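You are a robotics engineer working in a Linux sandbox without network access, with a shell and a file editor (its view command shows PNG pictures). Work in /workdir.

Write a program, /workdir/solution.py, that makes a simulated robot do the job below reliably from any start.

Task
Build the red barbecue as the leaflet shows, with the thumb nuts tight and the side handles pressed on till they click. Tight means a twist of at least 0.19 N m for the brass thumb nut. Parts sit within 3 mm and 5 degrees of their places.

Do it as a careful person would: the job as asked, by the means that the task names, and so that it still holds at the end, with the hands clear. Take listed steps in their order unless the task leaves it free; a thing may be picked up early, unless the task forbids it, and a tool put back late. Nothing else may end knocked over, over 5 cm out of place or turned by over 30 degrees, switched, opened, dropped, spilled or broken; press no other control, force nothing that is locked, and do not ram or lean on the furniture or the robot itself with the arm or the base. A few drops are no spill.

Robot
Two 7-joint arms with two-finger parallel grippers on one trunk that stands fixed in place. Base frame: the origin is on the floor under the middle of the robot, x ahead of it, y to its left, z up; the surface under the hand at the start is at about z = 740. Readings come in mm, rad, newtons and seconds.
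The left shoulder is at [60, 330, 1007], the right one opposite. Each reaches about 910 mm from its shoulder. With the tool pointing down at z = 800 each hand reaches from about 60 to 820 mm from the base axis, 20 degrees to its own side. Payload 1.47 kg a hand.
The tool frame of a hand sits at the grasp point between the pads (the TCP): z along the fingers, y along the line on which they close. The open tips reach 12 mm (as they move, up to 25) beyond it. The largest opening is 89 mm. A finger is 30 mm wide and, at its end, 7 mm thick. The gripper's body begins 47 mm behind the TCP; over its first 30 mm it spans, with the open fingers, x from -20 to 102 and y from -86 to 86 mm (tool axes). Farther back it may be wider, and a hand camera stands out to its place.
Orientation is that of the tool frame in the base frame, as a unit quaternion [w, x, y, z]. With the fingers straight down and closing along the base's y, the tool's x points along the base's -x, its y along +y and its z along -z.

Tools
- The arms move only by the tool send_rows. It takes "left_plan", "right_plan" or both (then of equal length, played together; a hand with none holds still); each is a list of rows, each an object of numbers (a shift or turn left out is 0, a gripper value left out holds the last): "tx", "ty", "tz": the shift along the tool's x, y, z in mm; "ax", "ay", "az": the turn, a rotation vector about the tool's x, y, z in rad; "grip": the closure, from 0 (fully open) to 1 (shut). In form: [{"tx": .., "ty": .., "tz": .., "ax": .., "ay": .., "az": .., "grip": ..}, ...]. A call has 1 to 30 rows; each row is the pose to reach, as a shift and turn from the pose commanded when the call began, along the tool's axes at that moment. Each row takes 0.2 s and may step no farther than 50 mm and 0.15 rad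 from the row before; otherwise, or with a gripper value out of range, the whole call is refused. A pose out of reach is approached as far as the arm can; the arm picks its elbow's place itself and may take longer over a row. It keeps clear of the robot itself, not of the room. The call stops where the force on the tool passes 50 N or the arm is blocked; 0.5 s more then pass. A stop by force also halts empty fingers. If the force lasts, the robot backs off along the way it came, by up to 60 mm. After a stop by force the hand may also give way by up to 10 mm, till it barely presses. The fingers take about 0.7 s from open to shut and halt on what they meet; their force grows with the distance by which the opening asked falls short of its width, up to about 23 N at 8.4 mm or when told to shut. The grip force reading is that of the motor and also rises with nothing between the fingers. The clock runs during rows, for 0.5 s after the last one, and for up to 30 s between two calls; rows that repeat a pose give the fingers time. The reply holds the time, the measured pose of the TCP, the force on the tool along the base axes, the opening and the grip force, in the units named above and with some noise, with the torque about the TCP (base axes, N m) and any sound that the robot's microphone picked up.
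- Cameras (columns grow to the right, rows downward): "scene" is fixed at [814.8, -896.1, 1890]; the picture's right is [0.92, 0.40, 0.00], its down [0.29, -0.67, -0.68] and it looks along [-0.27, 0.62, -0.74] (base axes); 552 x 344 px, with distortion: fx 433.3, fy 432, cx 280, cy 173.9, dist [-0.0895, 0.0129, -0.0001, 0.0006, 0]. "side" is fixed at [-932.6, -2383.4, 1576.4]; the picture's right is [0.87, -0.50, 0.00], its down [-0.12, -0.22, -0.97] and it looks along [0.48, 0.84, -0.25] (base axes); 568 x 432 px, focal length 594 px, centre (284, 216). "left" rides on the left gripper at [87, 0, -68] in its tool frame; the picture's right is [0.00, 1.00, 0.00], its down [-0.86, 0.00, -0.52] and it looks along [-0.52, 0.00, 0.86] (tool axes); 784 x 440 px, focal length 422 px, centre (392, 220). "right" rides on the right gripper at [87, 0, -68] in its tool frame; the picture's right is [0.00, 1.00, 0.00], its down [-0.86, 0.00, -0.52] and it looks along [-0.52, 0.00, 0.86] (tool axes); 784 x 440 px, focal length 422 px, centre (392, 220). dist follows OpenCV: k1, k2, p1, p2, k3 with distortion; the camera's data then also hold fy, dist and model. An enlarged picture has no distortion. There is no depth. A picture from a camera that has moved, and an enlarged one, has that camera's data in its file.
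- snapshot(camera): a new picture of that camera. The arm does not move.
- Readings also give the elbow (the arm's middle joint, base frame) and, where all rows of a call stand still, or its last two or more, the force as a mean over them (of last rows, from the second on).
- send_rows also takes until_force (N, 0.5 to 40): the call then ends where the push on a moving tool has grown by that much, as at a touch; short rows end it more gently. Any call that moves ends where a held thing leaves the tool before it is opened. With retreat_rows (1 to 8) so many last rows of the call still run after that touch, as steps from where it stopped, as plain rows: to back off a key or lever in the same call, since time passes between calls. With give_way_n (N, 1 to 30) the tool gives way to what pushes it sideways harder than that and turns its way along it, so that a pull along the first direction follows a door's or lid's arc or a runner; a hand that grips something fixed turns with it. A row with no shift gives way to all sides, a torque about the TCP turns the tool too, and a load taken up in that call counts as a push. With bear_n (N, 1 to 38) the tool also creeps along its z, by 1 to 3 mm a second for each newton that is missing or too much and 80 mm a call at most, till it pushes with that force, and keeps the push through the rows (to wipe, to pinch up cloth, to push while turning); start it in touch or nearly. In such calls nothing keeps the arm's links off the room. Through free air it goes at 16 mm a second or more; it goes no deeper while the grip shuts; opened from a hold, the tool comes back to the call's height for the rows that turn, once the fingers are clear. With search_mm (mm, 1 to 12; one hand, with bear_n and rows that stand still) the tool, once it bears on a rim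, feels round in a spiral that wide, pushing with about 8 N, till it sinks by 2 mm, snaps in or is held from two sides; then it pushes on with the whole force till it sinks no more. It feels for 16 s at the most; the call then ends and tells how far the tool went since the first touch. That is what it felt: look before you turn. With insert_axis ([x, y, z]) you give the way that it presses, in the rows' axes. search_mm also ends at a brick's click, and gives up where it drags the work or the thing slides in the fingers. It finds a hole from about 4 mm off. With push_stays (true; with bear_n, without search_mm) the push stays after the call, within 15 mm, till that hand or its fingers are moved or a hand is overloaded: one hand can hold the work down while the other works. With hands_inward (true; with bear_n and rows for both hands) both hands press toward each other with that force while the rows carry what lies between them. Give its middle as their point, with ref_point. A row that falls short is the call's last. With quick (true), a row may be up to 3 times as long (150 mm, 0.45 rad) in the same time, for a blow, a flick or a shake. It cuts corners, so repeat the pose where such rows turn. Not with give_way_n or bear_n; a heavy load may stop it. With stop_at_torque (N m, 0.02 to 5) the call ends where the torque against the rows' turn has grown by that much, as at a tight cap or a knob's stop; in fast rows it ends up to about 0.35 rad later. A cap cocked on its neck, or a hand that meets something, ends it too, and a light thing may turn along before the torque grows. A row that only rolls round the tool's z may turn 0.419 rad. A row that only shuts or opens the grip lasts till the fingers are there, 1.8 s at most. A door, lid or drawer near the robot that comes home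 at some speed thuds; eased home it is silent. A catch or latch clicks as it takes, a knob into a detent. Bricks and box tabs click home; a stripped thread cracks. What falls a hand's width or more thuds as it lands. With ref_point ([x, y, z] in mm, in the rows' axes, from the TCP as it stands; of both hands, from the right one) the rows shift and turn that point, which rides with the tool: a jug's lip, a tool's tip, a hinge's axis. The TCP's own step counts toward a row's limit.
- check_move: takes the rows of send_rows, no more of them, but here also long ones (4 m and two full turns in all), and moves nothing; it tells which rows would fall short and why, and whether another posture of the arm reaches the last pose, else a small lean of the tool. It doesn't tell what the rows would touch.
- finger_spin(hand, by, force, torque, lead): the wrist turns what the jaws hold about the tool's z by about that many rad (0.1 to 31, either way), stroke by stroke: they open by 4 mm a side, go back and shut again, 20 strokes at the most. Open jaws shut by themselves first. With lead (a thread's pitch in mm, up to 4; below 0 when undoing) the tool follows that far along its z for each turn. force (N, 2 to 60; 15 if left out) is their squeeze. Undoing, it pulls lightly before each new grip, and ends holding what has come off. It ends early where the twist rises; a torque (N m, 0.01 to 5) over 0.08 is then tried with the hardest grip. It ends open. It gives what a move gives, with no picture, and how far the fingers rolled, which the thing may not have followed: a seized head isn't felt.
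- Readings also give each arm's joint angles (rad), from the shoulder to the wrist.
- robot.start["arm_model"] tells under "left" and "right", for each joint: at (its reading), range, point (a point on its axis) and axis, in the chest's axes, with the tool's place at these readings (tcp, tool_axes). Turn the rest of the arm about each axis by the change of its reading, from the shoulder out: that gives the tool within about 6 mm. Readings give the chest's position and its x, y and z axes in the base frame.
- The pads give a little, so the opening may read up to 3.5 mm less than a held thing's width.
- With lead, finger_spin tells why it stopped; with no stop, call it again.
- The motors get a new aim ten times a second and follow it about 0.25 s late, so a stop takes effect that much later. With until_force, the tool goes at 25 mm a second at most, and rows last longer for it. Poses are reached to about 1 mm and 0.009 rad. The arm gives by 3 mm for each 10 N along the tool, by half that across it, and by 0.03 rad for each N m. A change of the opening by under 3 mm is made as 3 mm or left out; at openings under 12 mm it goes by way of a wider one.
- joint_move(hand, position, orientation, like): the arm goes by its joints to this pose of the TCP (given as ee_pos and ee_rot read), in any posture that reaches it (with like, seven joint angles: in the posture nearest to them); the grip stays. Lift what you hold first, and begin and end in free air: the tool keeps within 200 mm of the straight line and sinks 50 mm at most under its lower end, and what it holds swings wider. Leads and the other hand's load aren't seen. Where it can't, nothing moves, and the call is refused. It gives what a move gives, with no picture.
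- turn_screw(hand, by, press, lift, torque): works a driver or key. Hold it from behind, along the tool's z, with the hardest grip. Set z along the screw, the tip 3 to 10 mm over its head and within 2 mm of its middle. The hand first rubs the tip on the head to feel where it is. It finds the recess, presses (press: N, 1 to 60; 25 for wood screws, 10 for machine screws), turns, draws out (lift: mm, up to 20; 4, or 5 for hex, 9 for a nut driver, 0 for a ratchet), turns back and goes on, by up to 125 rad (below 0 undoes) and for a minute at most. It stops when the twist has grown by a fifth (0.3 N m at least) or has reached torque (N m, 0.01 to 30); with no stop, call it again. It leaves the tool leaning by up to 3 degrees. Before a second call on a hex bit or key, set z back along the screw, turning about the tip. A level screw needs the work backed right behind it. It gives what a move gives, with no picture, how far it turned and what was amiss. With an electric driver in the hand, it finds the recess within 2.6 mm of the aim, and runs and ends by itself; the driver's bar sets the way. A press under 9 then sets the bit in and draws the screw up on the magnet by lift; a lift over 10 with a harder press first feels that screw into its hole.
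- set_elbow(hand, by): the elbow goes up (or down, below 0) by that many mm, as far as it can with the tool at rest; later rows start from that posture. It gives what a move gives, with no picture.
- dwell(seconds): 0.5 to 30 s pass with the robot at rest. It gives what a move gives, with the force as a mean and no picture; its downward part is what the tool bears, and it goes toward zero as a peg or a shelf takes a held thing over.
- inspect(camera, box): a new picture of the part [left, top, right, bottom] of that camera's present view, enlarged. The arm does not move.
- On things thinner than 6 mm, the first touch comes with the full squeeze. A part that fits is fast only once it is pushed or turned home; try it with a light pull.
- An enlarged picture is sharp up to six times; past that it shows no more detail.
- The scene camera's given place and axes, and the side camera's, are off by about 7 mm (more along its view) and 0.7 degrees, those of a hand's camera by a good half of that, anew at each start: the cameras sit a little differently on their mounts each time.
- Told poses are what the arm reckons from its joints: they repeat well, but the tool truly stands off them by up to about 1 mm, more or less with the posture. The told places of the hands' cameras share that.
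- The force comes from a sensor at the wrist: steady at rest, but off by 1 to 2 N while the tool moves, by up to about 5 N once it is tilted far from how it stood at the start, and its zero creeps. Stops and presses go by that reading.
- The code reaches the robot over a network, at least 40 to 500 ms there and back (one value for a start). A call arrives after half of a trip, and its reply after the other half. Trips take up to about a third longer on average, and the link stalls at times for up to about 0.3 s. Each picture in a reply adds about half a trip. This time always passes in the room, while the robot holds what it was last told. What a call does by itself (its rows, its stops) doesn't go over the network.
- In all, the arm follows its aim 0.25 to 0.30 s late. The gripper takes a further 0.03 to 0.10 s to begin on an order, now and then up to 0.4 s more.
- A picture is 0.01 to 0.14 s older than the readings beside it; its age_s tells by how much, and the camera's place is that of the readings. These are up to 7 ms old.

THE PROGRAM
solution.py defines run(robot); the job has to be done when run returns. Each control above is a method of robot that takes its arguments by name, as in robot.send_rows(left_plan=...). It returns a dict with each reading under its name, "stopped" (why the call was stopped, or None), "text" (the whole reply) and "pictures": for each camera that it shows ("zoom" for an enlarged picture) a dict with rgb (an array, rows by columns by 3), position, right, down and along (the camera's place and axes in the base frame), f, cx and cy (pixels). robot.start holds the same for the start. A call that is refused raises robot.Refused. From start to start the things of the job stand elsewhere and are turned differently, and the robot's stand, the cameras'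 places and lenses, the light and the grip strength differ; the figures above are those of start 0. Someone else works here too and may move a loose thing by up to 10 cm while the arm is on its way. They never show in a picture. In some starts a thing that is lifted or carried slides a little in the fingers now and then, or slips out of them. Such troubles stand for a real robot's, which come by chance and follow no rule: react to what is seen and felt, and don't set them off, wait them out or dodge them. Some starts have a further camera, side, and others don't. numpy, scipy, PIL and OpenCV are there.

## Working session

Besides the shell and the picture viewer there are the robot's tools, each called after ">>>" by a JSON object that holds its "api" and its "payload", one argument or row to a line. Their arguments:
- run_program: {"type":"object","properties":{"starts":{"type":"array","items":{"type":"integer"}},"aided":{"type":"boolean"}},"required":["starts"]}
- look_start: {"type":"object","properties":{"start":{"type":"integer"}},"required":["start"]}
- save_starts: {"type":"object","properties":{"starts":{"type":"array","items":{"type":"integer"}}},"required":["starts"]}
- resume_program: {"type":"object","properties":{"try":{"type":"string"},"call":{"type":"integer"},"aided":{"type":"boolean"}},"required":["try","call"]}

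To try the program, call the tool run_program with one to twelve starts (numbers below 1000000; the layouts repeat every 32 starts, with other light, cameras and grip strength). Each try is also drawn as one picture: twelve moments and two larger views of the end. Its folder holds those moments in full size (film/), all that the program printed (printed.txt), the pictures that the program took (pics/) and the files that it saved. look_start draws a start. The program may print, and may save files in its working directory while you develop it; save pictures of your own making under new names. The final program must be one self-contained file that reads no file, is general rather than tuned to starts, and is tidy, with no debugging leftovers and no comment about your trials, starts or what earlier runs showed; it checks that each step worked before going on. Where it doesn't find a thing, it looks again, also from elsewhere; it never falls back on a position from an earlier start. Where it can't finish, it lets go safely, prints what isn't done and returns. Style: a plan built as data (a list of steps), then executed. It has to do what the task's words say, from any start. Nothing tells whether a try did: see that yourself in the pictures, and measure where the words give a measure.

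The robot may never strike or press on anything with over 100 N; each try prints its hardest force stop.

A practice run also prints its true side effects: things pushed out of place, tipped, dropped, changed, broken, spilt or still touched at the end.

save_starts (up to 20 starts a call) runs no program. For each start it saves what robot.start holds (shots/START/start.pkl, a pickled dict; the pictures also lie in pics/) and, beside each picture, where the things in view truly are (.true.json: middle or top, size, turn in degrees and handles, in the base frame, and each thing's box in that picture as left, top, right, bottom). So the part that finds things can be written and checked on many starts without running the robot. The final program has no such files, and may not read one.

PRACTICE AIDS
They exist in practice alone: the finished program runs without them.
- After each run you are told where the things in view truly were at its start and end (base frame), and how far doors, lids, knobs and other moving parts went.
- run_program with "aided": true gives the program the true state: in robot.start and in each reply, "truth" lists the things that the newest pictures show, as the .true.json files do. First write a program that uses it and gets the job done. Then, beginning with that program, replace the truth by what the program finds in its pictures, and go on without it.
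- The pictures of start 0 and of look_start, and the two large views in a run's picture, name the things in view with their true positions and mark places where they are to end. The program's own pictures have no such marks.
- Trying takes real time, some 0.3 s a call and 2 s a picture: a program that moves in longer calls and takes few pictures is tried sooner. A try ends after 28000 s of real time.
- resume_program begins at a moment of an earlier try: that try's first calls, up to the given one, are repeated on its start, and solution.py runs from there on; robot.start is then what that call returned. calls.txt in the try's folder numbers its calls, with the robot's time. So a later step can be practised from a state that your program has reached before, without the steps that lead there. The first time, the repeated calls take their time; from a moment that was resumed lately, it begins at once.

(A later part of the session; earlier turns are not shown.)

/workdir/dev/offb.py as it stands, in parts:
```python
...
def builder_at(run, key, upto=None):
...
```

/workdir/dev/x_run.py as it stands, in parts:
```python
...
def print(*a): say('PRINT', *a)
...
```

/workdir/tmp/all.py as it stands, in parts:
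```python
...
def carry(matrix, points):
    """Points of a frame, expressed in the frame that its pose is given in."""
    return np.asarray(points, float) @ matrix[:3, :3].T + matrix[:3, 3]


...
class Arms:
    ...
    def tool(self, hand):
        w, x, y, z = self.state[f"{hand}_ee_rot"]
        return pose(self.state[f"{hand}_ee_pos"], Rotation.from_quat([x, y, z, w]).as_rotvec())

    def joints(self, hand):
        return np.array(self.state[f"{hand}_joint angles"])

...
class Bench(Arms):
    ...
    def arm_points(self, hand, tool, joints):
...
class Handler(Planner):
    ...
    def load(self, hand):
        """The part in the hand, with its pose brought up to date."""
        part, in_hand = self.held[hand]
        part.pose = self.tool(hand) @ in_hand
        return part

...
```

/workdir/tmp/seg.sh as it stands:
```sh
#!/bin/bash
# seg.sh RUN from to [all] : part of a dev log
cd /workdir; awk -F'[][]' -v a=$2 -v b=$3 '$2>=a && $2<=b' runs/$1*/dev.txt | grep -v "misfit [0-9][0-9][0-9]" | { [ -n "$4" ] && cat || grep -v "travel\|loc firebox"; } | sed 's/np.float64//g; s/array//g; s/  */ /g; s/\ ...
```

```bash
cd /workdir && cat > tmp/s3.py <<'E'
exec(open('/workdir/dev/offb.py').read())
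T={n:r for n,c,k,r in pickle.load(open('/workdir/runs/038_start260/state.pkl','rb'))['trace']}
for n in (390,395,397,398,399):
    b=builder_at('038_start260',395,n); b.held={}
    L=b.arm_points('left',b.tool('left'),b.joints('left')); R=b.arm_points('right',b.tool('right'),b.joints('right')); D=cdist(L,R); i,j=np.unravel_index(D.argmin(),D.shape)
    print(n,b.joints('left').round(2),T[n]['left_elbow'],b.joints('right').round(2),'gap',round(D.min()-124),L[i].round(),R[j].round(), 'cam',carry(b.tool('right'),(106,0,-85)).round())
print(T[399]['text'][:1500])
E
python3 tmp/s3.py; grep -l "leant\|hardest press" runs/03[5-8]*/dev.txt; python3 - <<'E'
import pickle,glob
for d in sorted(glob.glob('/workdir/runs/03[578]*')):
    try: T=pickle.load(open(d+'/state.pkl','rb'))['trace']
    except Exception as e: continue
    for n,c,k,r in T:
        if 'leant' in r['text']: print(d[-12:],n,c,[l for l in r['text'].split('\n') if 'leant' in l])
E
```

```text
390 [ 0.43  0.4  -0.08  1.81  0.04  0.94 -1.24] [209.0, 265.9, 1257.0] [ 2.21  0.96 -0.89  2.31  0.6  -0.4   0.62] gap 129 [  60.  298. 1007.] [154.  72. 943.] cam [321. 169. 945.]
395 [ 0.43  0.4  -0.08  1.81  0.04  0.94 -1.24] [209.0, 265.9, 1257.0] [ 1.76  0.9  -0.32  1.82  1.4  -0.61 -0.44] gap 73 [  60.  298. 1007.] [148. 135. 939.] cam [315. 233. 940.]
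397 [-0.29 -0.73 -0.13  1.74 -0.11  2.12 -0.44] [-92.0, 293.0, 1260.1] [ 1.76  0.9  -0.32  1.82  1.4  -0.61 -0.44] gap 73 [  60.  298. 1007.] [148. 136. 939.] cam [315. 233. 940.]
398 [-0.29 -0.73 -0.13  1.74 -0.11  2.13 -0.44] [-91.0, 292.8, 1261.0] [ 1.76  0.83 -0.32  1.82  1.48 -0.6  -0.58] gap 51 [  60.  298. 1007.] [ 97. 154. 915.] cam [315. 233. 970.]
399 [-0.29 -0.73 -0.13  1.74 -0.11  2.13 -0.44] [-91.2, 293.0, 1260.0] [ 1.76  0.7  -0.38  1.85  1.37 -0.41 -0.82] gap 38 [  60.  298. 1007.] [120. 151. 974.] cam [ 312.  277. 1014.]
time: 1224.6
left_ee_pos: [199.6, 440.4, 1260.0]
left_ee_rot: [-0.001, 1.0, 0.0, 0.0]
left_contact_force: [-0.1, -1.3, -0.7]
left_ft_torque: [0.18, 0.02, 0.02]
left_gripper_width: 18.8
left_grasp_force: 0.0
left_joint angles: [-0.288, -0.728, -0.134, 1.735, -0.106, 2.126, -0.443]
left_elbow: [-91.2, 293.0, 1260.0]
right_ee_pos: [327.8, 271.3, 878.8]
right_ee_rot: [-0.132, 0.808, 0.372, 0.437]
right_contact_force: [0.3, -0.4, -0.5]
right_ft_torque: [0.06, -0.02, 0.11]
right_gripper_width: 0.0
right_grasp_force: 21.9
right_joint angles: [1.758, 0.698, -0.377, 1.854, 1.374, -0.414, -0.82]
right_elbow: [37.1, -105.0, 1200.0]
the left upper arm leant on something, up to 37 N
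chest position: [0.0, -0.2, 1006.9]
chest axes: [[1.0, 0.0, 0.0], [0.0, 1.0, 0.0], [0.0, 0.0, 1.0]]
head pan, tilt: [0.176, 0.953]
hardest press of base, trunk or arm so far: 36 N
stops so far: 1
stopped (right hand): the arm was blocked (hand on the other arm); the commanded pose is now the measured one
runs/038_start260/dev.txt
038_start260 399 joint_move ['the left upper arm leant on something, up to 37 N']
038_start260 400 send_rows ['the left upper arm leant on something, up to 39 N']
```

```bash
cd /workdir && tmp/seg.sh 038_start257 405 482 | grep "WAY\|STEP\|TROUBLE\|CONFIRM\|review\|LOOKED"; tmp/seg.sh 038_start257 682 745 | grep -v "PRINT"; python3 tmp/top.py 2>&1 | head -3; head -c 600 tmp/top.py
```

```text
[415] === STEP 8 left heat tent t 1338 cpu 99 real 1531
[415] WAY right cost 1.17 lean 0.10 from [588. -492. 740.] tilt 0.00 to [599. 105. 821.] direct
[438] === STEP 9 middle heat tent t 1377 cpu 102 real 1575
[438] WAY right cost 1.40 lean 0.70 from [844. -482. 740.] tilt 0.00 to [604. -13. 821.] direct
[462] === STEP 10 right heat tent t 1420 cpu 106 real 1631
[462] === TROUBLE no hand can take a heat tent to its place t 1420 cpu 107 real 1633
[475] review lost []
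[481] CONFIRM heat tent True [477, 479, 481] from [680. -478. 750.] to [680. -478. 750.] tilt 0.00 cpu 5
[481] LOOKED AGAIN heat tent missing [] cpu 115
[481] === STEP 10 right heat tent t 1459 cpu 115 real 1680
[481] WAY right cost 0.03 lean 0.00 from [680. -478. 740.] tilt 0.00 to [611. -131. 821.] direct
[685] loc rack post [684, 685] 0.68/0.68 moved [0.8 -0.2 0.2 0.9 -1.2 -0.1]
[685] misfit 0.8 [0.8 -0.1 0.2 0.9 -1.2 0. ]
[685] misfit 0.8 [0.8 -0.1 0.2 0.9 -1.2 0. ]
[685] === STEP 18 right rack post t 1852 cpu 164 real 2144
[685] WAY right cost 0.15 lean 0.10 from [495. -574. 740.] tilt 0.00 to [727. -199. 815.] direct
[691] loc rack post [691] 0.69/0.65 moved [-2.3 2.1 -0.2 0.2 0.7 2.8]
[695] took F [-0.9 1.1 -0.4] w 12.1
[699] loc rack post [698, 699] 0.55/0.45 moved [-9.3 -2.8 -10.6 6. 173.7 0.3]
[700] send_rows stopped: None | right hand out of reach, approached as far as the arm can: row 2 (row 2: the arm is stretched; short by 4.0 mm and 0.052 rad)
[700] === TROUBLE the right hand was stopped: out of reach t 1881 cpu 166 real 2167
[701] send_rows stopped: None | right hand out of reach, approached as far as the arm can: row 4 (row 4: the arm is stretched; short by 6.0 mm and 0.0 rad)
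[717] review lost []
[723] any way up 0.39/0.38 tilt 1.50
[723] CONFIRM rack post False [719, 721, 723] from [493. -522. 806.] to [493. -522. 806.] tilt 0.00 cpu 4
[729] any way up 0.65/0.69 tilt 1.72
[729] CONFIRM rack post True [725, 727, 729] from [493. -572. 802.] to [564. -547. 754.] tilt 1.72 cpu 4
[729] missing []
[729] LOOKED AGAIN rack post missing [] cpu 178
[729] === STEP 18 right rack post t 1934 cpu 178 real 2224
[729] WAY right cost 2.12 lean -0.42 from [509. -521. 763.] tilt 1.72 to [727. -200. 815.] direct
[734] loc rack post [734] 0.62/0.64 moved [0.1 0.4 0.3 0.8 1.7 2.4]
[738] took F [-0.4 0.9 -0.4] w 12.1
[743] loc rack post [742, 743] 0.69/0.68 moved [0.7 0.4 -0.3 0.1 -4.4 4.8]
Traceback (most recent call last):
  File "/workdir/tmp/top.py", line 15, in <module>
    cv2.imwrite('/workdir/tmp/a.png', np.vstack(ims))
"""top.py RUN[:KEY] ... : plan view of the known things"""
exec(open('/workdir/dev/offb.py').read())
def plan_view(b, extra=(), s=0.8):
    im = np.full((int(850 * s), int(1400 * s), 3), 255, np.uint8); c = b.table.pose[:3, 3]
    def px(P): return np.c_[(c[1] + 700 - P[:, 1]) * s, (c[0] + 400 - P[:, 0]) * s].round().astype(np.int32)
    for t in [b.table] + b.obstacles() + list(extra):
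        col = (0, 0, 255) if t in extra else (0, 160, 200) if getattr(t, 'kind', None) is NUT else (0, 0, 0) if hasattr(t, 'kind') else (180, 120, 60)
        for so in t.model.solids: cv2.polylines(im, [cv2.co
```

```bash
cd /workdir; ls; wc -l src/*
```

```text
__pycache__
build.sh
dev
pics
runs
shots
solution.py
src
start0
tmp
   240 src/10_geometry.py
   119 src/15_models.py
   286 src/20_vision.py
   206 src/25_finding.py
   122 src/27_search.py
    88 src/30_kinematics.py
   111 src/40_arms.py
   194 src/50_bench.py
   249 src/60_survey.py
   296 src/70_planner.py
   349 src/80_fitter.py
   179 src/85_plan.py
  2439 total
```

```bash
cd /workdir; cat src/10_geometry* src/15_models* src/20_vision*
```

```text
"""Builds the red table barbecue in the order of its leaflet.

Units are mm, rad and N.  A pose is a 4 x 4 matrix.  The hand cameras are calibrated on the
firebox, parts are found by fitting solid models to the edges in the pictures, and each part is
measured in the hand over its place, set down by feel and measured again.
"""
import collections
import contextlib
import functools
import itertools
from dataclasses import dataclass, field

import cv2
import numpy as np
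from numpy.linalg import inv as inverse
from scipy import ndimage
from scipy.optimize import least_squares
from scipy.spatial.distance import cdist
from scipy.spatial.transform import Rotation

TABLE_Z = 740.0
HANDS = ("left", "right")
OTHER = {"left": "right", "right": "left"}
SIDE = {"left": 1.0, "right": -1.0}
UP = np.array([0.0, 0.0, 1.0])


# ---------------------------------------------------------------------------------------------
# Poses
# ---------------------------------------------------------------------------------------------

def pose(position=(0, 0, 0), turn=(0, 0, 0)):
    """The pose with this position and rotation vector."""
    matrix = np.eye(4)
    matrix[:3, :3] = cv2.Rodrigues(np.array(turn, float))[0]
    matrix[:3, 3] = position
    return matrix


def flat(x, y, z=0.0, yaw=0.0):
    """An upright pose."""
    return pose((x, y, z), (0, 0, yaw))


def carry(matrix, points):
    """Points of a frame, expressed in the frame that its pose is given in."""
    return np.asarray(points, float) @ matrix[:3, :3].T + matrix[:3, 3]


def raised(matrix, height):
    return pose((0, 0, height)) @ matrix


def turn_of(matrix):
    return Rotation.from_matrix(matrix[:3, :3]).as_rotvec()


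def yaw_of(matrix):
    return np.arctan2(matrix[1, 0], matrix[0, 0])


def tilt_of(matrix):
    return np.arccos(np.clip(matrix[2, 2], -1, 1))


def apart(a, b):
    """Distance and angle between two poses."""
    step = inverse(a) @ b
    return np.linalg.norm(step[:3, 3]), np.linalg.norm(turn_of(step))


def wrap(angle, period=2 * np.pi):
    return (angle + period / 2) % period - period / 2


def unit(vectors):
    return vectors / np.maximum(np.linalg.norm(vectors, axis=-1, keepdims=True), 1e-9)


# ---------------------------------------------------------------------------------------------
# Solid models
# ---------------------------------------------------------------------------------------------

def ring(radius, z, x=0.0, y=0.0, corners=24):
    angles = (np.arange(corners) + 0.5) * 2 * np.pi / corners
    radius /= np.cos(np.pi / corners / 1.4)
    return np.c_[x + radius * np.cos(angles), y + radius * np.sin(angles), np.full(corners, z)]


def rod(radius, low, high, x=0.0, y=0.0, top_radius=None):
    """An upright cylinder or cone.  Every solid is convex and given by its two end faces."""
    return np.array([ring(radius, low, x, y), ring(top_radius or radius, high, x, y)])


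def prism(axis, outline, low, high):
    """A solid along an axis (0, 1, 2), its outline given in the two other coordinates."""
    return np.array([np.insert(np.array(outline, float), axis, end, axis=1) for end in (low, high)])


def block(x0, x1, y0, y1, z0, z1):
    return prism(2, [(x0, y0), (x1, y0), (x1, y1), (x0, y1)], z0, z1)


def lying_rod(axis, radius, low, high, across, z):
    return prism(axis, ring(radius, 0, across, z)[:, :2], low, high)


def guide(axis, low, high, inner, outer, z0, z1, bevel, drop):
    """A wall whose upper edge is bevelled on the inner side."""
    top = inner + np.sign(outer - inner) * bevel
    return prism(axis, [(inner, z0), (outer, z0), (outer, z1), (top, z1), (inner, z1 - drop)], low, high)


def patch(x0, x1, y0, y1, z):
    return block(x0, x1, y0, y1, z, z)[0]


def mirrored(shapes, axis):
    flip = np.ones(3)
    flip[axis] = -1
    return list(shapes) + [shape * flip for shape in shapes]


def repeated(shapes, axis, offsets):
    return [shape + offset * np.eye(3)[axis] for offset in offsets for shape in shapes]


class Model:
    """Convex solids, with points along their edges and along the outlines (marks) on their upper faces.

    Details are solids that show but are too small to hide or to hit anything.
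    """

    def __init__(self, solids, marks=(), spacing=1.5, details=()):
        self.solids, self.marks, self.details, self.planes, edges = solids, marks, details, [], []
        for a, b in (*solids, *details):
            middle = (a.mean(0) + b.mean(0)) / 2
            a_next, b_next = np.roll(a, -1, 0), np.roll(b, -1, 0)
            normals = unit(np.vstack([np.cross(b_next - a, a_next - b), np.cross(a, a_next).sum(0),
                                      np.cross(b, b_next).sum(0)]))
            anchors = np.vstack([(a + a_next + b + b_next) / 4, a[0], b[0]])
            normals *= np.sign(((anchors - middle) * normals).sum(1))[:, None]
            self.planes.append(np.c_[normals, (normals * anchors).sum(1)])
            sides = normals[:-2]
            edges += [np.c_[a, b, sides, np.roll(sides, 1, 0)],
                      np.c_[a, a_next, sides, np.tile(normals[-2], (len(a), 1))],
                      np.c_[b, b_next, sides, np.tile(normals[-1], (len(a), 1))]]
        for mark in marks:
            edges.append(np.c_[mark, np.roll(mark, -1, 0), np.tile([0, 0, 1, 0, 0, 0], (len(mark), 1))])
        self.planes = self.planes[:len(solids)]
        self.corners = np.vstack([solid.reshape(-1, 3) for solid in solids])
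        self.bounds = np.array([(s.min((0, 1)), s.max((0, 1))) for s in solids])
        self.low, self.high = self.corners.min(0), self.corners.max(0)
        self.middle = (self.low + self.high) / 2
        edges = np.vstack(edges)
        counts = (np.linalg.norm(edges[:, 3:6] - edges[:, :3], axis=1) / spacing + 0.937).astype(int)
        share = np.concatenate([(np.arange(n) + 0.5) / max(n, 1) for n in counts])[:, None]
        edges = np.repeat(edges, counts, axis=0)
        self.points = edges[:, :3] * (1 - share) + edges[:, 3:6] * share
        self.tangents = unit(edges[:, 3:6] - edges[:, :3])
        self.normals = edges[:, 6:].reshape(-1, 2, 3)
        self.sharp = (self.normals[:, 0] * self.normals[:, 1]).sum(1) < 0.9
        probes = np.vstack([self.corners, self.points])
        self.probes = probes[np.unique((probes / 3).round(), axis=0, return_index=True)[1]]

    def outline(self, eye):
        """Which edge points are creases or silhouettes as seen from this point."""
        facing = np.einsum("nij,nj->ni", self.normals, eye - self.points) > 0
        return np.where(self.sharp, facing.any(1), facing[:, 0] != facing[:, 1])

    def hides(self, points, eye, margin=-0.05):
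        """Which points lie behind or in a solid, grown by the margin, as seen from this point."""
        points = np.ascontiguousarray(points.T)
        rays = eye[:, None] - points
        rays[np.abs(rays) < 1e-6] = 1e-6

        def crossed(low, high):
            a, b = ((side.T[..., None] - points[:, None]) / rays[:, None] for side in (low - abs(margin), high + abs(margin)))
            return np.minimum(a, b).max(0).clip(0) <= np.maximum(a, b).min(0)

        hidden = np.zeros(points.shape[1], bool)
        if crossed(self.low[None], self.high[None]).any():
            for planes, near in zip(self.planes, crossed(self.bounds[:, 0], self.bounds[:, 1])):
                if near.any():
                    slope = planes[:, :3] @ rays[:, near]
                    slope[np.abs(slope) < 1e-9] = 1e-9
                    reach = (planes[:, 3:] + margin - planes[:, :3] @ points[:, near]) / slope
                    hidden[near] |= np.where(slope < 0, reach, 0).max(0).clip(0) < np.where(slope > 0, reach, 1).min(0)
        return hidden

    def distance(self, points, enough):
        """About how far the nearest point is from a solid, if nearer than enough; below 0 inside."""
        points = np.ascontiguousarray(points.T)
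        points = points[:, ((points > self.low[:, None] - enough) & (points < self.high[:, None] + enough)).all(0)]
        if points.size:
            near = ((self.bounds[:, 0] < points.max(1) + enough) & (self.bounds[:, 1] > points.min(1) - enough)).all(1)
            for planes in itertools.compress(self.planes, near):
                enough = min(enough, (planes[:, :3] @ points - planes[:, 3:]).max(0).min())
        return enough


@dataclass(eq=False)
class Thing:
    """A model at a pose."""
    model: Model
    pose: np.ndarray

    def at(self, new_pose):
        return Thing(self.model, new_pose)

    def middle(self):
        return carry(self.pose, self.model.middle)

    def radius(self):
        return np.linalg.norm(self.model.high - self.model.low) / 2

    def probes(self):
        return carry(self.pose, self.model.probes)

    def distance(self, points, enough):
        """How near these points come, if nearer than enough."""
        return self.model.distance(carry(inverse(self.pose), points), enough)


def joined(first, *others):
    """The things as one, with the pose of the first."""
    def shapes(name):
        return [carry(inverse(first.pose) @ thing.pose, shape)
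                for thing in (first, *others) for shape in getattr(thing.model, name)]

    return Thing(Model(shapes("solids"), shapes("marks"), 2.0, shapes("details")), first.pose)


def clearance(thing, others, enough):
    """The smallest gap between the thing and the others, if smaller than enough."""
    probes = thing.probes()
    for other in others:
        if np.linalg.norm(thing.middle() - other.middle()) < thing.radius() + other.radius() + enough:
            enough = min(other.distance(probes, enough), thing.distance(other.probes(), enough))
    return enough


# ---------------------------------------------------------------------------------------------
# The barbecue, the things around it and the gripper
# ---------------------------------------------------------------------------------------------

BAYS = (118.0, 0.0, -118.0)
STUD_X, STUD_TOP, BURNER_SEAT, TAB = 82.6, 67.0, 56.0, 3.0
NUT_HEIGHT, NUT_COLLAR, NUT_HEAD = 16.0, 4.7, 10.3


def firebox_model():
    """x runs from the knobs to the back; the origin is on the table under the middle of the body."""
    bevel = (3.0, 4.5)
    end = [block(127, 130.5, -177, 177, 46, 102), block(117.9, 130.5, -175.2, 175.2, 102, 104.8),
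           *repeated([guide(1, -20, 20, 126.2, 130.2, 104.8, 113.2, *bevel)], 1, BAYS),
           *repeated([prism(0, [(-1.9, 104.8), (1.9, 104.8), (1.9, 108), (0.6, 112), (-0.6, 112), (-1.9, 108)],
                            117.9, 130.5)], 1, (-59, 59)),
           *mirrored([guide(0, 100, 130.5, 175.2, 180.2, 104.8, 113.2, *bevel)], 1),
           *repeated(mirrored([block(102, 127, 18.1, 34.1, 77.5, 81), guide(0, 102, 127, 28, 34.1, 81, 90.2, *bevel),
                               guide(1, 18.1, 28, 114, 127, 81, 90.2, *bevel)], 1), 1, BAYS)]
    bay = [block(STUD_X - 12.7, STUD_X + 12.7, -12.7, 12.7, 46, BURNER_SEAT), *peg(3, BURNER_SEAT, STUD_TOP, STUD_X, 0),
           block(-91.8, -82, -10.1, 10.1, 46, BURNER_SEAT), lying_rod(0, 3.8, -127, -112, 0, 65.5),
           *mirrored([guide(0, -91.8, -82, 10.1, 17, 46, 72.2, *bevel)], 1)]
    side = [block(-130.5, 130.5, 177, 180.2, 46, 104.8), block(6.3, 17.7, 19.3, 98.7, 46, 59.5),
            *repeated(peg(2.8, 59.5, 68.7, 12, 0), 1, (29, 89)), block(-49.5, 49.5, 180.2, 221.6, 76, 79),
            *repeated(peg(4, 79, 90.2, 0, 209), 0, (-35, 35)), rod(11.1, 71.4, 105, 112, 192)]
    body = [block(-130.5, 130.5, -180.2, 180.2, 42, 46), block(-158.6, -130.5, -178.8, 178.8, 38, 98)]
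    marks = mirrored([ring(7.8, 105, 112, 192)], 1) + [ring(radius, 71.3, -102, -212) for radius in (23.4, 27.8)]
    return Model(body + mirrored(end, 0) + repeated(bay, 1, BAYS) + mirrored(side, 1), marks, 2.0)


def peg(radius, low, high, x, y):
    return [rod(radius, low, high - 1.2, x, y), rod(radius, high - 1.2, high, x, y, radius - 1.2)]


def fingertip(opening):
    """How far the fingertips reach beyond the grasp point."""
    return 24.9 - 0.00256 * (opening - 18) ** 2


@functools.cache
def gripper_model(opening, whole):
    """The fingers and their body in the tool frame; if whole, also the camera and the wrist."""
    tip, half = fingertip(opening), opening / 2
    elbow_y, elbow_z = np.interp(opening, (0, 27, 53, 89), (49, 61, 71, 82)), -42 - 0.29 * opening
    finger = [block(-15, 15, half, half + 6.5, tip - 42, tip), block(-15, 15, half, half + 12.5, tip - 44, tip - 11),
              prism(0, [(half, tip - 40), (half + 15, tip - 40), (elbow_y + 5, elbow_z + 4), (elbow_y + 5, elbow_z - 12),
                        (half, elbow_z - 12)], -19, 19)]
    solids = mirrored(finger, 1) + [block(-35, 35, -49, 49, -150, -45)]
    if whole:
        solids += [block(-58, -35, -35, 35, -116, -80), block(35, 106, -45, 45, -110, -58), rod(52, -300, -150)]
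    return Model(solids, spacing=6.0)


FIREBOX = firebox_model()
KNOBS = Model([*repeated([lying_rod(0, 17, -180, -158.6, 0, 68)], 1, BAYS), lying_rod(1, 7, 178.8, 208, -144, 66),
               rod(28, 66, 71.3, -102, -212), *mirrored(mirrored([rod(12, 0, 42, 105, 155)], 0), 1)], spacing=6.0)
TABLE = Model([block(-375, 375, -600, 600, -30, 0)], spacing=30.0)
WALL_AND_SHELF = Model([block(378, 480, -700, 700, 0, 900), block(-800, 380, 620, 700, 0, 900)], spacing=40.0)
LEAFLET = Model([prism(1, [(0, 1), (166, 300), (168, 299), (2, 0)], -210, 210), block(2, 194, -210, 210, 0, 1)],
                spacing=4.0)
BOARD = Model([block(-120, 120, -50, 50, 0, 14), *repeated([rod(2.4, 14, 22, -39, 25)], 0, (-56, 0, 56))], spacing=2.0)
BOARD_HOLES = (flat(90, 25, 4), flat(90, -25, 4))
PEDESTAL = Model([rod(72, 0, 330)], spacing=15.0)


@dataclass(eq=False)
class Kind:
    """A kind of part.  Its origin is on its underside, its x along its length."""
    name: str
    count: int
    model: Model
    tone: str
    turns: int          # in how many directions it looks the same; 0 if it is round
    width: float        # between the fingers
    sides: tuple        # the heights between which the fingers may hold it
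    holds: tuple        # where along its length they may, the best place first
    lead: float         # how far it goes down from the first touch to its seat
    seen_at: float = 0  # the height at which it shows best from above, if not its middle


def burner_model():
    def section(x, half):
        return prism(0, half + [(-y, z) for y, z in half[::-1]], x, x)[0]

    neck = np.array([section(-14.8, [(13.9, 0), (14, 2.7), (13.9, TAB)]), section(-32.1, [(5, 1.5), (9.3, 9.4), (5, 17.7)])])
    ports = repeated(mirrored([block(-41.9, -40.1, 5.8, 7.6, 14, 16.7)], 1), 0, -6 * np.arange(18))
    return Model([block(-14.8, 15, -14, 14, 0, TAB), neck, lying_rod(0, 9.1, -157, -32.1, 0, 9.4),
                  lying_rod(0, 9.6, -186, -157, 0, 9.4)], [ring(3.5, TAB), patch(-181, -163, -3, 3, 19.4)], 1.3, ports)


BURNER = Kind("burner", 3, burner_model(), "steel", 1, 18.0, (2, 18), (-70, -95, -55), 17.0)
NUT = Kind("thumb nut", 3, Model([rod(2.9, -0.1, 0), rod(7.7, 0, NUT_COLLAR), rod(12, NUT_COLLAR, NUT_HEIGHT)],
< truncated lines 335-358 >
KINDS = (NUT, GRATE, TENT, RACK, BURNER, HANDLE, CUP, CHANNEL, POST)


# ---------------------------------------------------------------------------------------------
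# Fitting models to pictures
# ---------------------------------------------------------------------------------------------

class Sight:
    """What a hand camera sees from a pose in the base frame."""

    def __init__(self, camera, grippers=()):
        self.camera, self.grippers = camera, list(grippers)
        self.size, self.focal, self.centre = np.array([784, 440]), 422.0, np.array([391.5, 219.5])

    def pixels(self, points):
        local = carry(inverse(self.camera), points)
        return local[..., :2] / np.maximum(local[..., 2:], 1.0) * self.focal + self.centre

    def scale(self, points):
        """Pixels to the mm at the distance of these points."""
        return self.focal / max(np.median(carry(inverse(self.camera), points)[..., 2]), 30.0)

    def scale_at(self, level):
        """The same in the middle of the picture, for a surface at this level."""
        return self.focal * max(-self.camera[2, 2], 0.4) / max(self.camera[2, 3] - level, 100.0)

    def shows(self, points, blockers):
        pixels = self.pixels(points)
        shown = (pixels > 2).all(1) & (pixels < self.size - 3).all(1)
        for blocker, margin in [(gripper, 2.0) for gripper in self.grippers] + [(thing, -0.3) for thing in blockers]:
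            if not shown.any():
                break
            back = inverse(blocker.pose)
            shown[shown] = ~blocker.model.hides(carry(back, points[shown]), carry(back, self.camera[:3, 3]), margin)
        return shown

    def motion(self, points, tangents, frame):
        """Each edge point's pixel, its edge's normal, and how it moves along that with the frame."""
        pixels, local = self.pixels(points), carry(inverse(self.camera), points)
        across = unit(self.pixels(points + 0.1 * tangents) - pixels)[:, ::-1] * (-1, 1)
        push = np.c_[across, -(across * local[:, :2]).sum(1) / local[:, 2]] * self.focal / local[:, 2:]
        push = push @ (frame[:3, :3].T @ self.camera[:3, :3]).T
        return pixels, across, np.c_[push, np.cross(carry(inverse(frame), points), push)]


class View(Sight):
    """A picture of a hand camera."""

    def __init__(self, picture, hand, mount, grippers):
        axes = np.array([picture[name] for name in ("right", "down", "along")]).T
        self.told = pose(picture["position"], Rotation.from_matrix(axes).as_rotvec())
        super().__init__(self.told @ mount, grippers)
        self.rgb, self.hand, self.mount, self.images = picture["rgb"], hand, mount, {}
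        self.before = None      # an earlier view from the same place; what that shows too is background
        self.size = np.array(self.rgb.shape[1::-1])
        self.focal, self.centre = picture["f"], np.array([picture["cx"], picture["cy"]]) - 0.5

    def colours(self, blur):
        """The logarithm of the colours, blurred by about so many pixels."""
        return log_colours(self, 0.6 * 2 ** max(0, round(np.log2(blur / 0.6))))

    def grain(self):
        """The step between neighbouring pixels that is no more than noise."""
        image = self.colours(0.6)[::4]
        return 0.012 + 1.5 * np.median(np.linalg.norm(image[:, 1:] - image[:, :-1], axis=2))


@functools.lru_cache(12)
def log_colours(view, blur):
    return np.log(cv2.GaussianBlur(view.rgb.astype(np.float32), (0, 0), blur) + 20)


def edge_directions(image, blur, grain):
    """The direction of the edges at each pixel, as a vector of twice its angle."""
    right, down = (np.atleast_3d(cv2.Sobel(image, -1, *order, scale=blur / 8)) for order in ((1, 0), (0, 1)))
    across, along, both = (right * right).sum(2), (down * down).sum(2), (right * down).sum(2)
    directions = np.dstack([along - across, -2 * both]) / (across + along + (1.5 * grain) ** 2)[..., None]
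    return cv2.GaussianBlur(directions.astype(np.float32), (0, 0), blur / 2)


def sample(image, pixels, border=cv2.BORDER_REPLICATE):
    pixels = pixels.clip(-9, 9999).astype(np.float32)
    return cv2.remap(image, pixels[..., 0], pixels[..., 1], cv2.INTER_LINEAR, borderMode=border)


def visible_edges(thing, view, blockers, most=900):
    """Points and tangents, in the base frame, of the thing's edges that the view shows."""
    model = thing.model
    eye = carry(inverse(thing.pose), view.camera[:3, 3])
    foreshortening = np.linalg.norm(np.cross(model.tangents, unit(eye - model.points)), axis=1)
    chosen = np.flatnonzero(model.outline(eye) & (np.arange(len(model.points)) * 0.618 % 1 < 1.1 * foreshortening))
    chosen = chosen[view.shows(carry(thing.pose, model.points[chosen]), [])]
    chosen = chosen[::len(chosen) // (2 * most) + 1]
    chosen = chosen[view.shows(carry(thing.pose, model.points[chosen]), blockers)]
    chosen = chosen[~model.hides(model.points[chosen], eye)]
    return carry(thing.pose, model.points[chosen]), model.tangents[chosen] @ thing.pose[:3, :3].T


class Edges:
    """What a picture shows across a model's edges, and how these would move with the model."""

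    def __init__(self, view, points, tangents, reach, frame):
        scale = view.scale(points)
        self.reach, self.blur = max(reach * scale, 0.9), max(0.25 * scale, 0.5)
        pixels, self.across, self.jacobian = view.motion(points, tangents, frame)
        along = self.across[:, ::-1] * (1, -1)
        step = max(0.5, self.reach / 8)
        offsets = np.arange(-2 * self.reach - 3 * step, 2 * self.reach + 3.1 * step, step)
        spots = self.across[:, None] * offsets[:, None] + along[:, None] * max(1.5, 0.4 * scale) * np.c_[-1:2][..., None, None]

        def steps_in(picture, pixels):
            profile = sum(sample(picture.colours(max(step, 0.12 * scale)), pixels[:, None] + line) for line in spots) / 3
            return profile[:, 2:] - profile[:, :-2]

        steps = steps_in(view, pixels)
        rise = np.linalg.norm(steps, axis=2)
        if view.before:
            same = view.before.pixels(carry(view.told @ view.mount @ inverse(view.camera), points))
            rise = np.minimum(rise, np.linalg.norm(steps - steps_in(view.before, same), axis=2))
        before, middle, after = rise[:, :-2], rise[:, 1:-1], rise[:, 2:]
        peak = (middle > before) & (middle >= after)
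        self.offsets = offsets[2:-2] + step * peak * 0.5 * (after - before) / (np.abs(2 * middle - before - after) + 1e-6)
        faint = view.grain + 0.25 * middle.max(1, keepdims=True)
        self.strength = peak * middle ** 3 / (middle ** 3 + faint ** 3)

    def pull(self, shift):
        """Where each point is drawn to, and how surely, once the model has shifted so."""
        weights = self.strength * np.exp(-0.5 * ((self.offsets - (self.jacobian @ shift)[:, None]) / self.reach) ** 2)
        total = weights.sum(1)
        return (weights * self.offsets).sum(1) / (total + 1e-9), total / (total + 0.3) / (8 * self.blur ** 2)

    def match(self, shift):
        misses = (self.offsets - (self.jacobian @ shift)[:, None]) / (1.8 * self.blur)
        return (self.strength * np.exp(-0.5 * misses ** 2)).max(1)


@dataclass
class Fit:
    pose: np.ndarray
    match: float = 0.0      # the share of the edges that the pictures show where they should
    weakest: float = 0.0    # that of the edges that fix it along its length or across it, whichever is less
    information: np.ndarray = None
    count: int = 0          # of the edge points in sight

    def merit(self):
        return 0.7 * self.match + 0.3 * self.weakest

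    def convinces(self):
        return self.match > 0.38 and self.weakest > 0.25


def fit(thing, views, blockers, spread, reaches, frame=None):
    """Moves the thing until its edges lie on those of the pictures.

    spread tells how far it is likely to shift and turn along the axes of the frame, reaches how
    many mm from its edges the pictures are searched in each round.
    """
    frame = thing.pose if frame is None else frame
    prior = np.diag(np.maximum(spread, 1e-6) ** -2.0)
    local, total, result = inverse(frame) @ thing.pose, np.zeros(6), Fit(thing.pose)
    for reach in reaches:
        seen = [(view, *visible_edges(thing.at(result.pose), view, blockers)) for view in views]
        views = [view for view, points, _ in seen if len(points)]
        edges = [Edges(view, points, tangents, reach, frame @ pose(total[:3]))
                 for view, points, tangents in seen if len(points) > 5]
        if not edges:
            return Fit(thing.pose)
        shift = np.zeros(6)
        for _ in range(6):
            information, drawn = np.zeros((6, 6)), -prior @ total
            for edge in edges:
                target, weight = edge.pull(shift)
                information += edge.jacobian.T @ (edge.jacobian * weight[:, None])
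                drawn += edge.jacobian.T @ (weight * target)
            shift = np.linalg.solve(information + prior, drawn)
        total += shift
        matches = np.concatenate([edge.match(shift) for edge in edges])
        shares = (unit(np.vstack([edge.jacobian[:, :3] for edge in edges])) @ local[:3, :2]) ** 2
        result = Fit(frame @ pose(total[:3], total[3:]) @ local, matches.mean(),
                     ((matches @ shares + 2 * matches.mean()) / (shares.sum(0) + 2)).min(), information, len(matches))
    return result


def grid(*axes):
    """All points of a grid, given (half range, step) or 0 for each axis."""
    ticks = [np.arange(-round(axis[0] / axis[1]), round(axis[0] / axis[1]) + 1) * axis[1] if axis else [0.0]
             for axis in axes]
    return np.stack(np.meshgrid(*ticks, indexing="ij"), axis=-1)


def agreement(view, directions, points, tangents, turns, places):
    """For each of many poses of some edge points, how well each of them runs along the picture's edges."""
    ends, scores = np.stack([points, points + 0.5 * tangents])[:, None], []
    for first in range(0, len(places), 500):
        pixels = view.pixels(ends @ turns[first:first + 500].transpose(0, 2, 1) + places[first:first + 500, None])
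        right, down = unit(pixels[1] - pixels[0]).transpose(2, 0, 1)
        found = sample(directions, pixels[0], cv2.BORDER_CONSTANT)
        scores.append(np.float32(found[..., 0] * (right ** 2 - down ** 2) + found[..., 1] * 2 * right * down))
    return np.vstack(scores)


def scan(thing, views, blockers, shifts, step, frame=None, count=3):
    """The poses on a grid of shifts, step mm apart, where the thing's edges agree best with the pictures."""
    frame = thing.pose if frame is None else frame
    moves = shifts.reshape(-1, 6)
    turns = frame[:3, :3] @ Rotation.from_rotvec(moves[:, 3:]).as_matrix()
    scores = np.zeros(len(moves))
    for view in views:
        points, tangents = visible_edges(thing, view, blockers)
        if len(points) > 5:
            blur, some = max(step * view.scale(points) * 0.7, 1.2), slice(None, None, len(points) // 250 + 1)
            scores += len(points) * agreement(
                view, edge_directions(view.colours(blur / 2), blur, view.grain), carry(inverse(frame), points[some]),
                tangents[some] @ frame[:3, :3], turns, carry(frame, moves[:, :3])).mean(1)
    scores = scores.reshape(shifts.shape[:-1])
    peaks = np.flatnonzero(scores == ndimage.maximum_filter(scores, 3))
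    best = peaks[np.argsort(-scores.flat[peaks])[:count]]
    return [frame @ pose(moves[index, :3], moves[index, 3:]) @ inverse(frame) @ thing.pose for index in best]


def best_fit(thing, poses, views, blockers, spread, reaches, frame=None):
    fits = [fit(thing.at(start), views, blockers, spread, reaches, frame) for start in poses]
    return max(fits, key=Fit.merit, default=Fit(thing.pose))


# How far a thing is likely to be off along and about the axes of a frame, and how far at the most.
LYING = (3, 3, 0.7, 0.003, 0.003, 0.03), (10, 10, 0, 0, 0, 0.08)
IN_HAND = (2, 1, 2, 0.006, 0.05, 0.01), (20, 0, 12, 0, 0.25, 0)
SETTLED = (0.5, 0.5, 0.7, 0.003, 0.03, 0.003), (4, 0, 8, 0, 0.15, 0)
SEATED = (0.4, 0.4, 0.3, 0.002, 0.002, 0.003), (2, 2, 8, 0.1, 0.1, 0)
PASSED = (2, 2, 2, 0.05, 0.03, 0.03), (6, 6, 6, 0.1, 0.1, 0)
STANDING = (1.5, 1.5, 0, 0, 0, 0.005), (10, 10, 0, 0, 0, 0.03)


def locate(thing, views, blockers, spread, bounds, frame):
    """The fit of a thing that is likely off by no more than the spread, but may be anywhere within the bounds."""
    near = fit(thing, views, blockers, spread, (1.5, 0.8, 0.4), frame)
    if min(near.match, near.weakest + 0.1) > 0.62:
        return near
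    steps = np.repeat([2.0, 2.5 / thing.radius()], 3)
    poses = scan(thing, views, blockers, grid(*zip(bounds, steps)), 2.0, frame, count=4)
    far = best_fit(thing, poses, views, blockers, np.maximum(spread, np.divide(bounds, 2)), (2, 1.2, 0.8, 0.4), frame)
    return far if far.merit() > near.merit() + 0.05 else near


ARM_ERROR = np.array([0.4, 0.4, 0.4, 0.001, 0.001, 0.001])
MOUNT_ERROR = np.array([4.0, 4.0, 6.0, 0.008, 0.008, 0.008])


def twist_of(matrix):
    return np.r_[matrix[:3, 3], turn_of(matrix)]


def calibrate(firebox, views, mounts, rough):
    """Finds the firebox's pose and the cameras' mounts that agree best with the views; tells how many agree."""
    sightings = []
    for view in views:
        if len(visible_edges(firebox, view, [])[0]) < 300:
            continue
        if rough:
            poses = scan(firebox, [view], [], grid((20, 2.5), (20, 2.5), (15, 5), 0, 0, 0), 2.5, view.camera)
            seen = best_fit(firebox, poses, [view], [], 2 * MOUNT_ERROR, (3, 1.5, 1), view.camera)
        else:
            seen = fit(firebox, [view], [], 3 * ARM_ERROR, (1.5, 0.7), view.camera)
        if seen.match > 0.4:
            doubt = np.linalg.inv(seen.information + 1e-6 * np.eye(6)) + np.diag(ARM_ERROR ** 2)
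            sightings.append((view, inverse(view.camera) @ seen.pose, np.linalg.cholesky(np.linalg.inv(doubt)).T))

    def unpack(values):
        return (firebox.pose @ pose(values[:3], values[3:6]),
                {hand: pose(part[:3], part[3:]) for hand, part in zip(HANDS, values[6:].reshape(2, 6))})

    def errors(values):
        place, tried = unpack(values)
        standing = [(place[2, 3] - TABLE_Z) / 0.2, place[2, 0] / 3e-4, place[2, 1] / 3e-4]
        return np.concatenate([standing, values[6:] / np.tile(MOUNT_ERROR, 2)] + [
            root @ twist_of(inverse(view.told @ tried[view.hand]) @ place @ inverse(seen))
            for view, seen, root in sightings])

    start = np.r_[np.zeros(6), twist_of(mounts["left"]), twist_of(mounts["right"])]
    solution = least_squares(errors, start, loss="soft_l1", f_scale=2.0, x_scale=np.tile(MOUNT_ERROR, 3))
    firebox.pose, found = unpack(solution.x)
    mounts.update(found)
    for view in views:
        view.camera = view.told @ mounts[view.hand]
    return {hand: sum(view.hand == hand for view, _, _ in sightings) for hand in HANDS}
```

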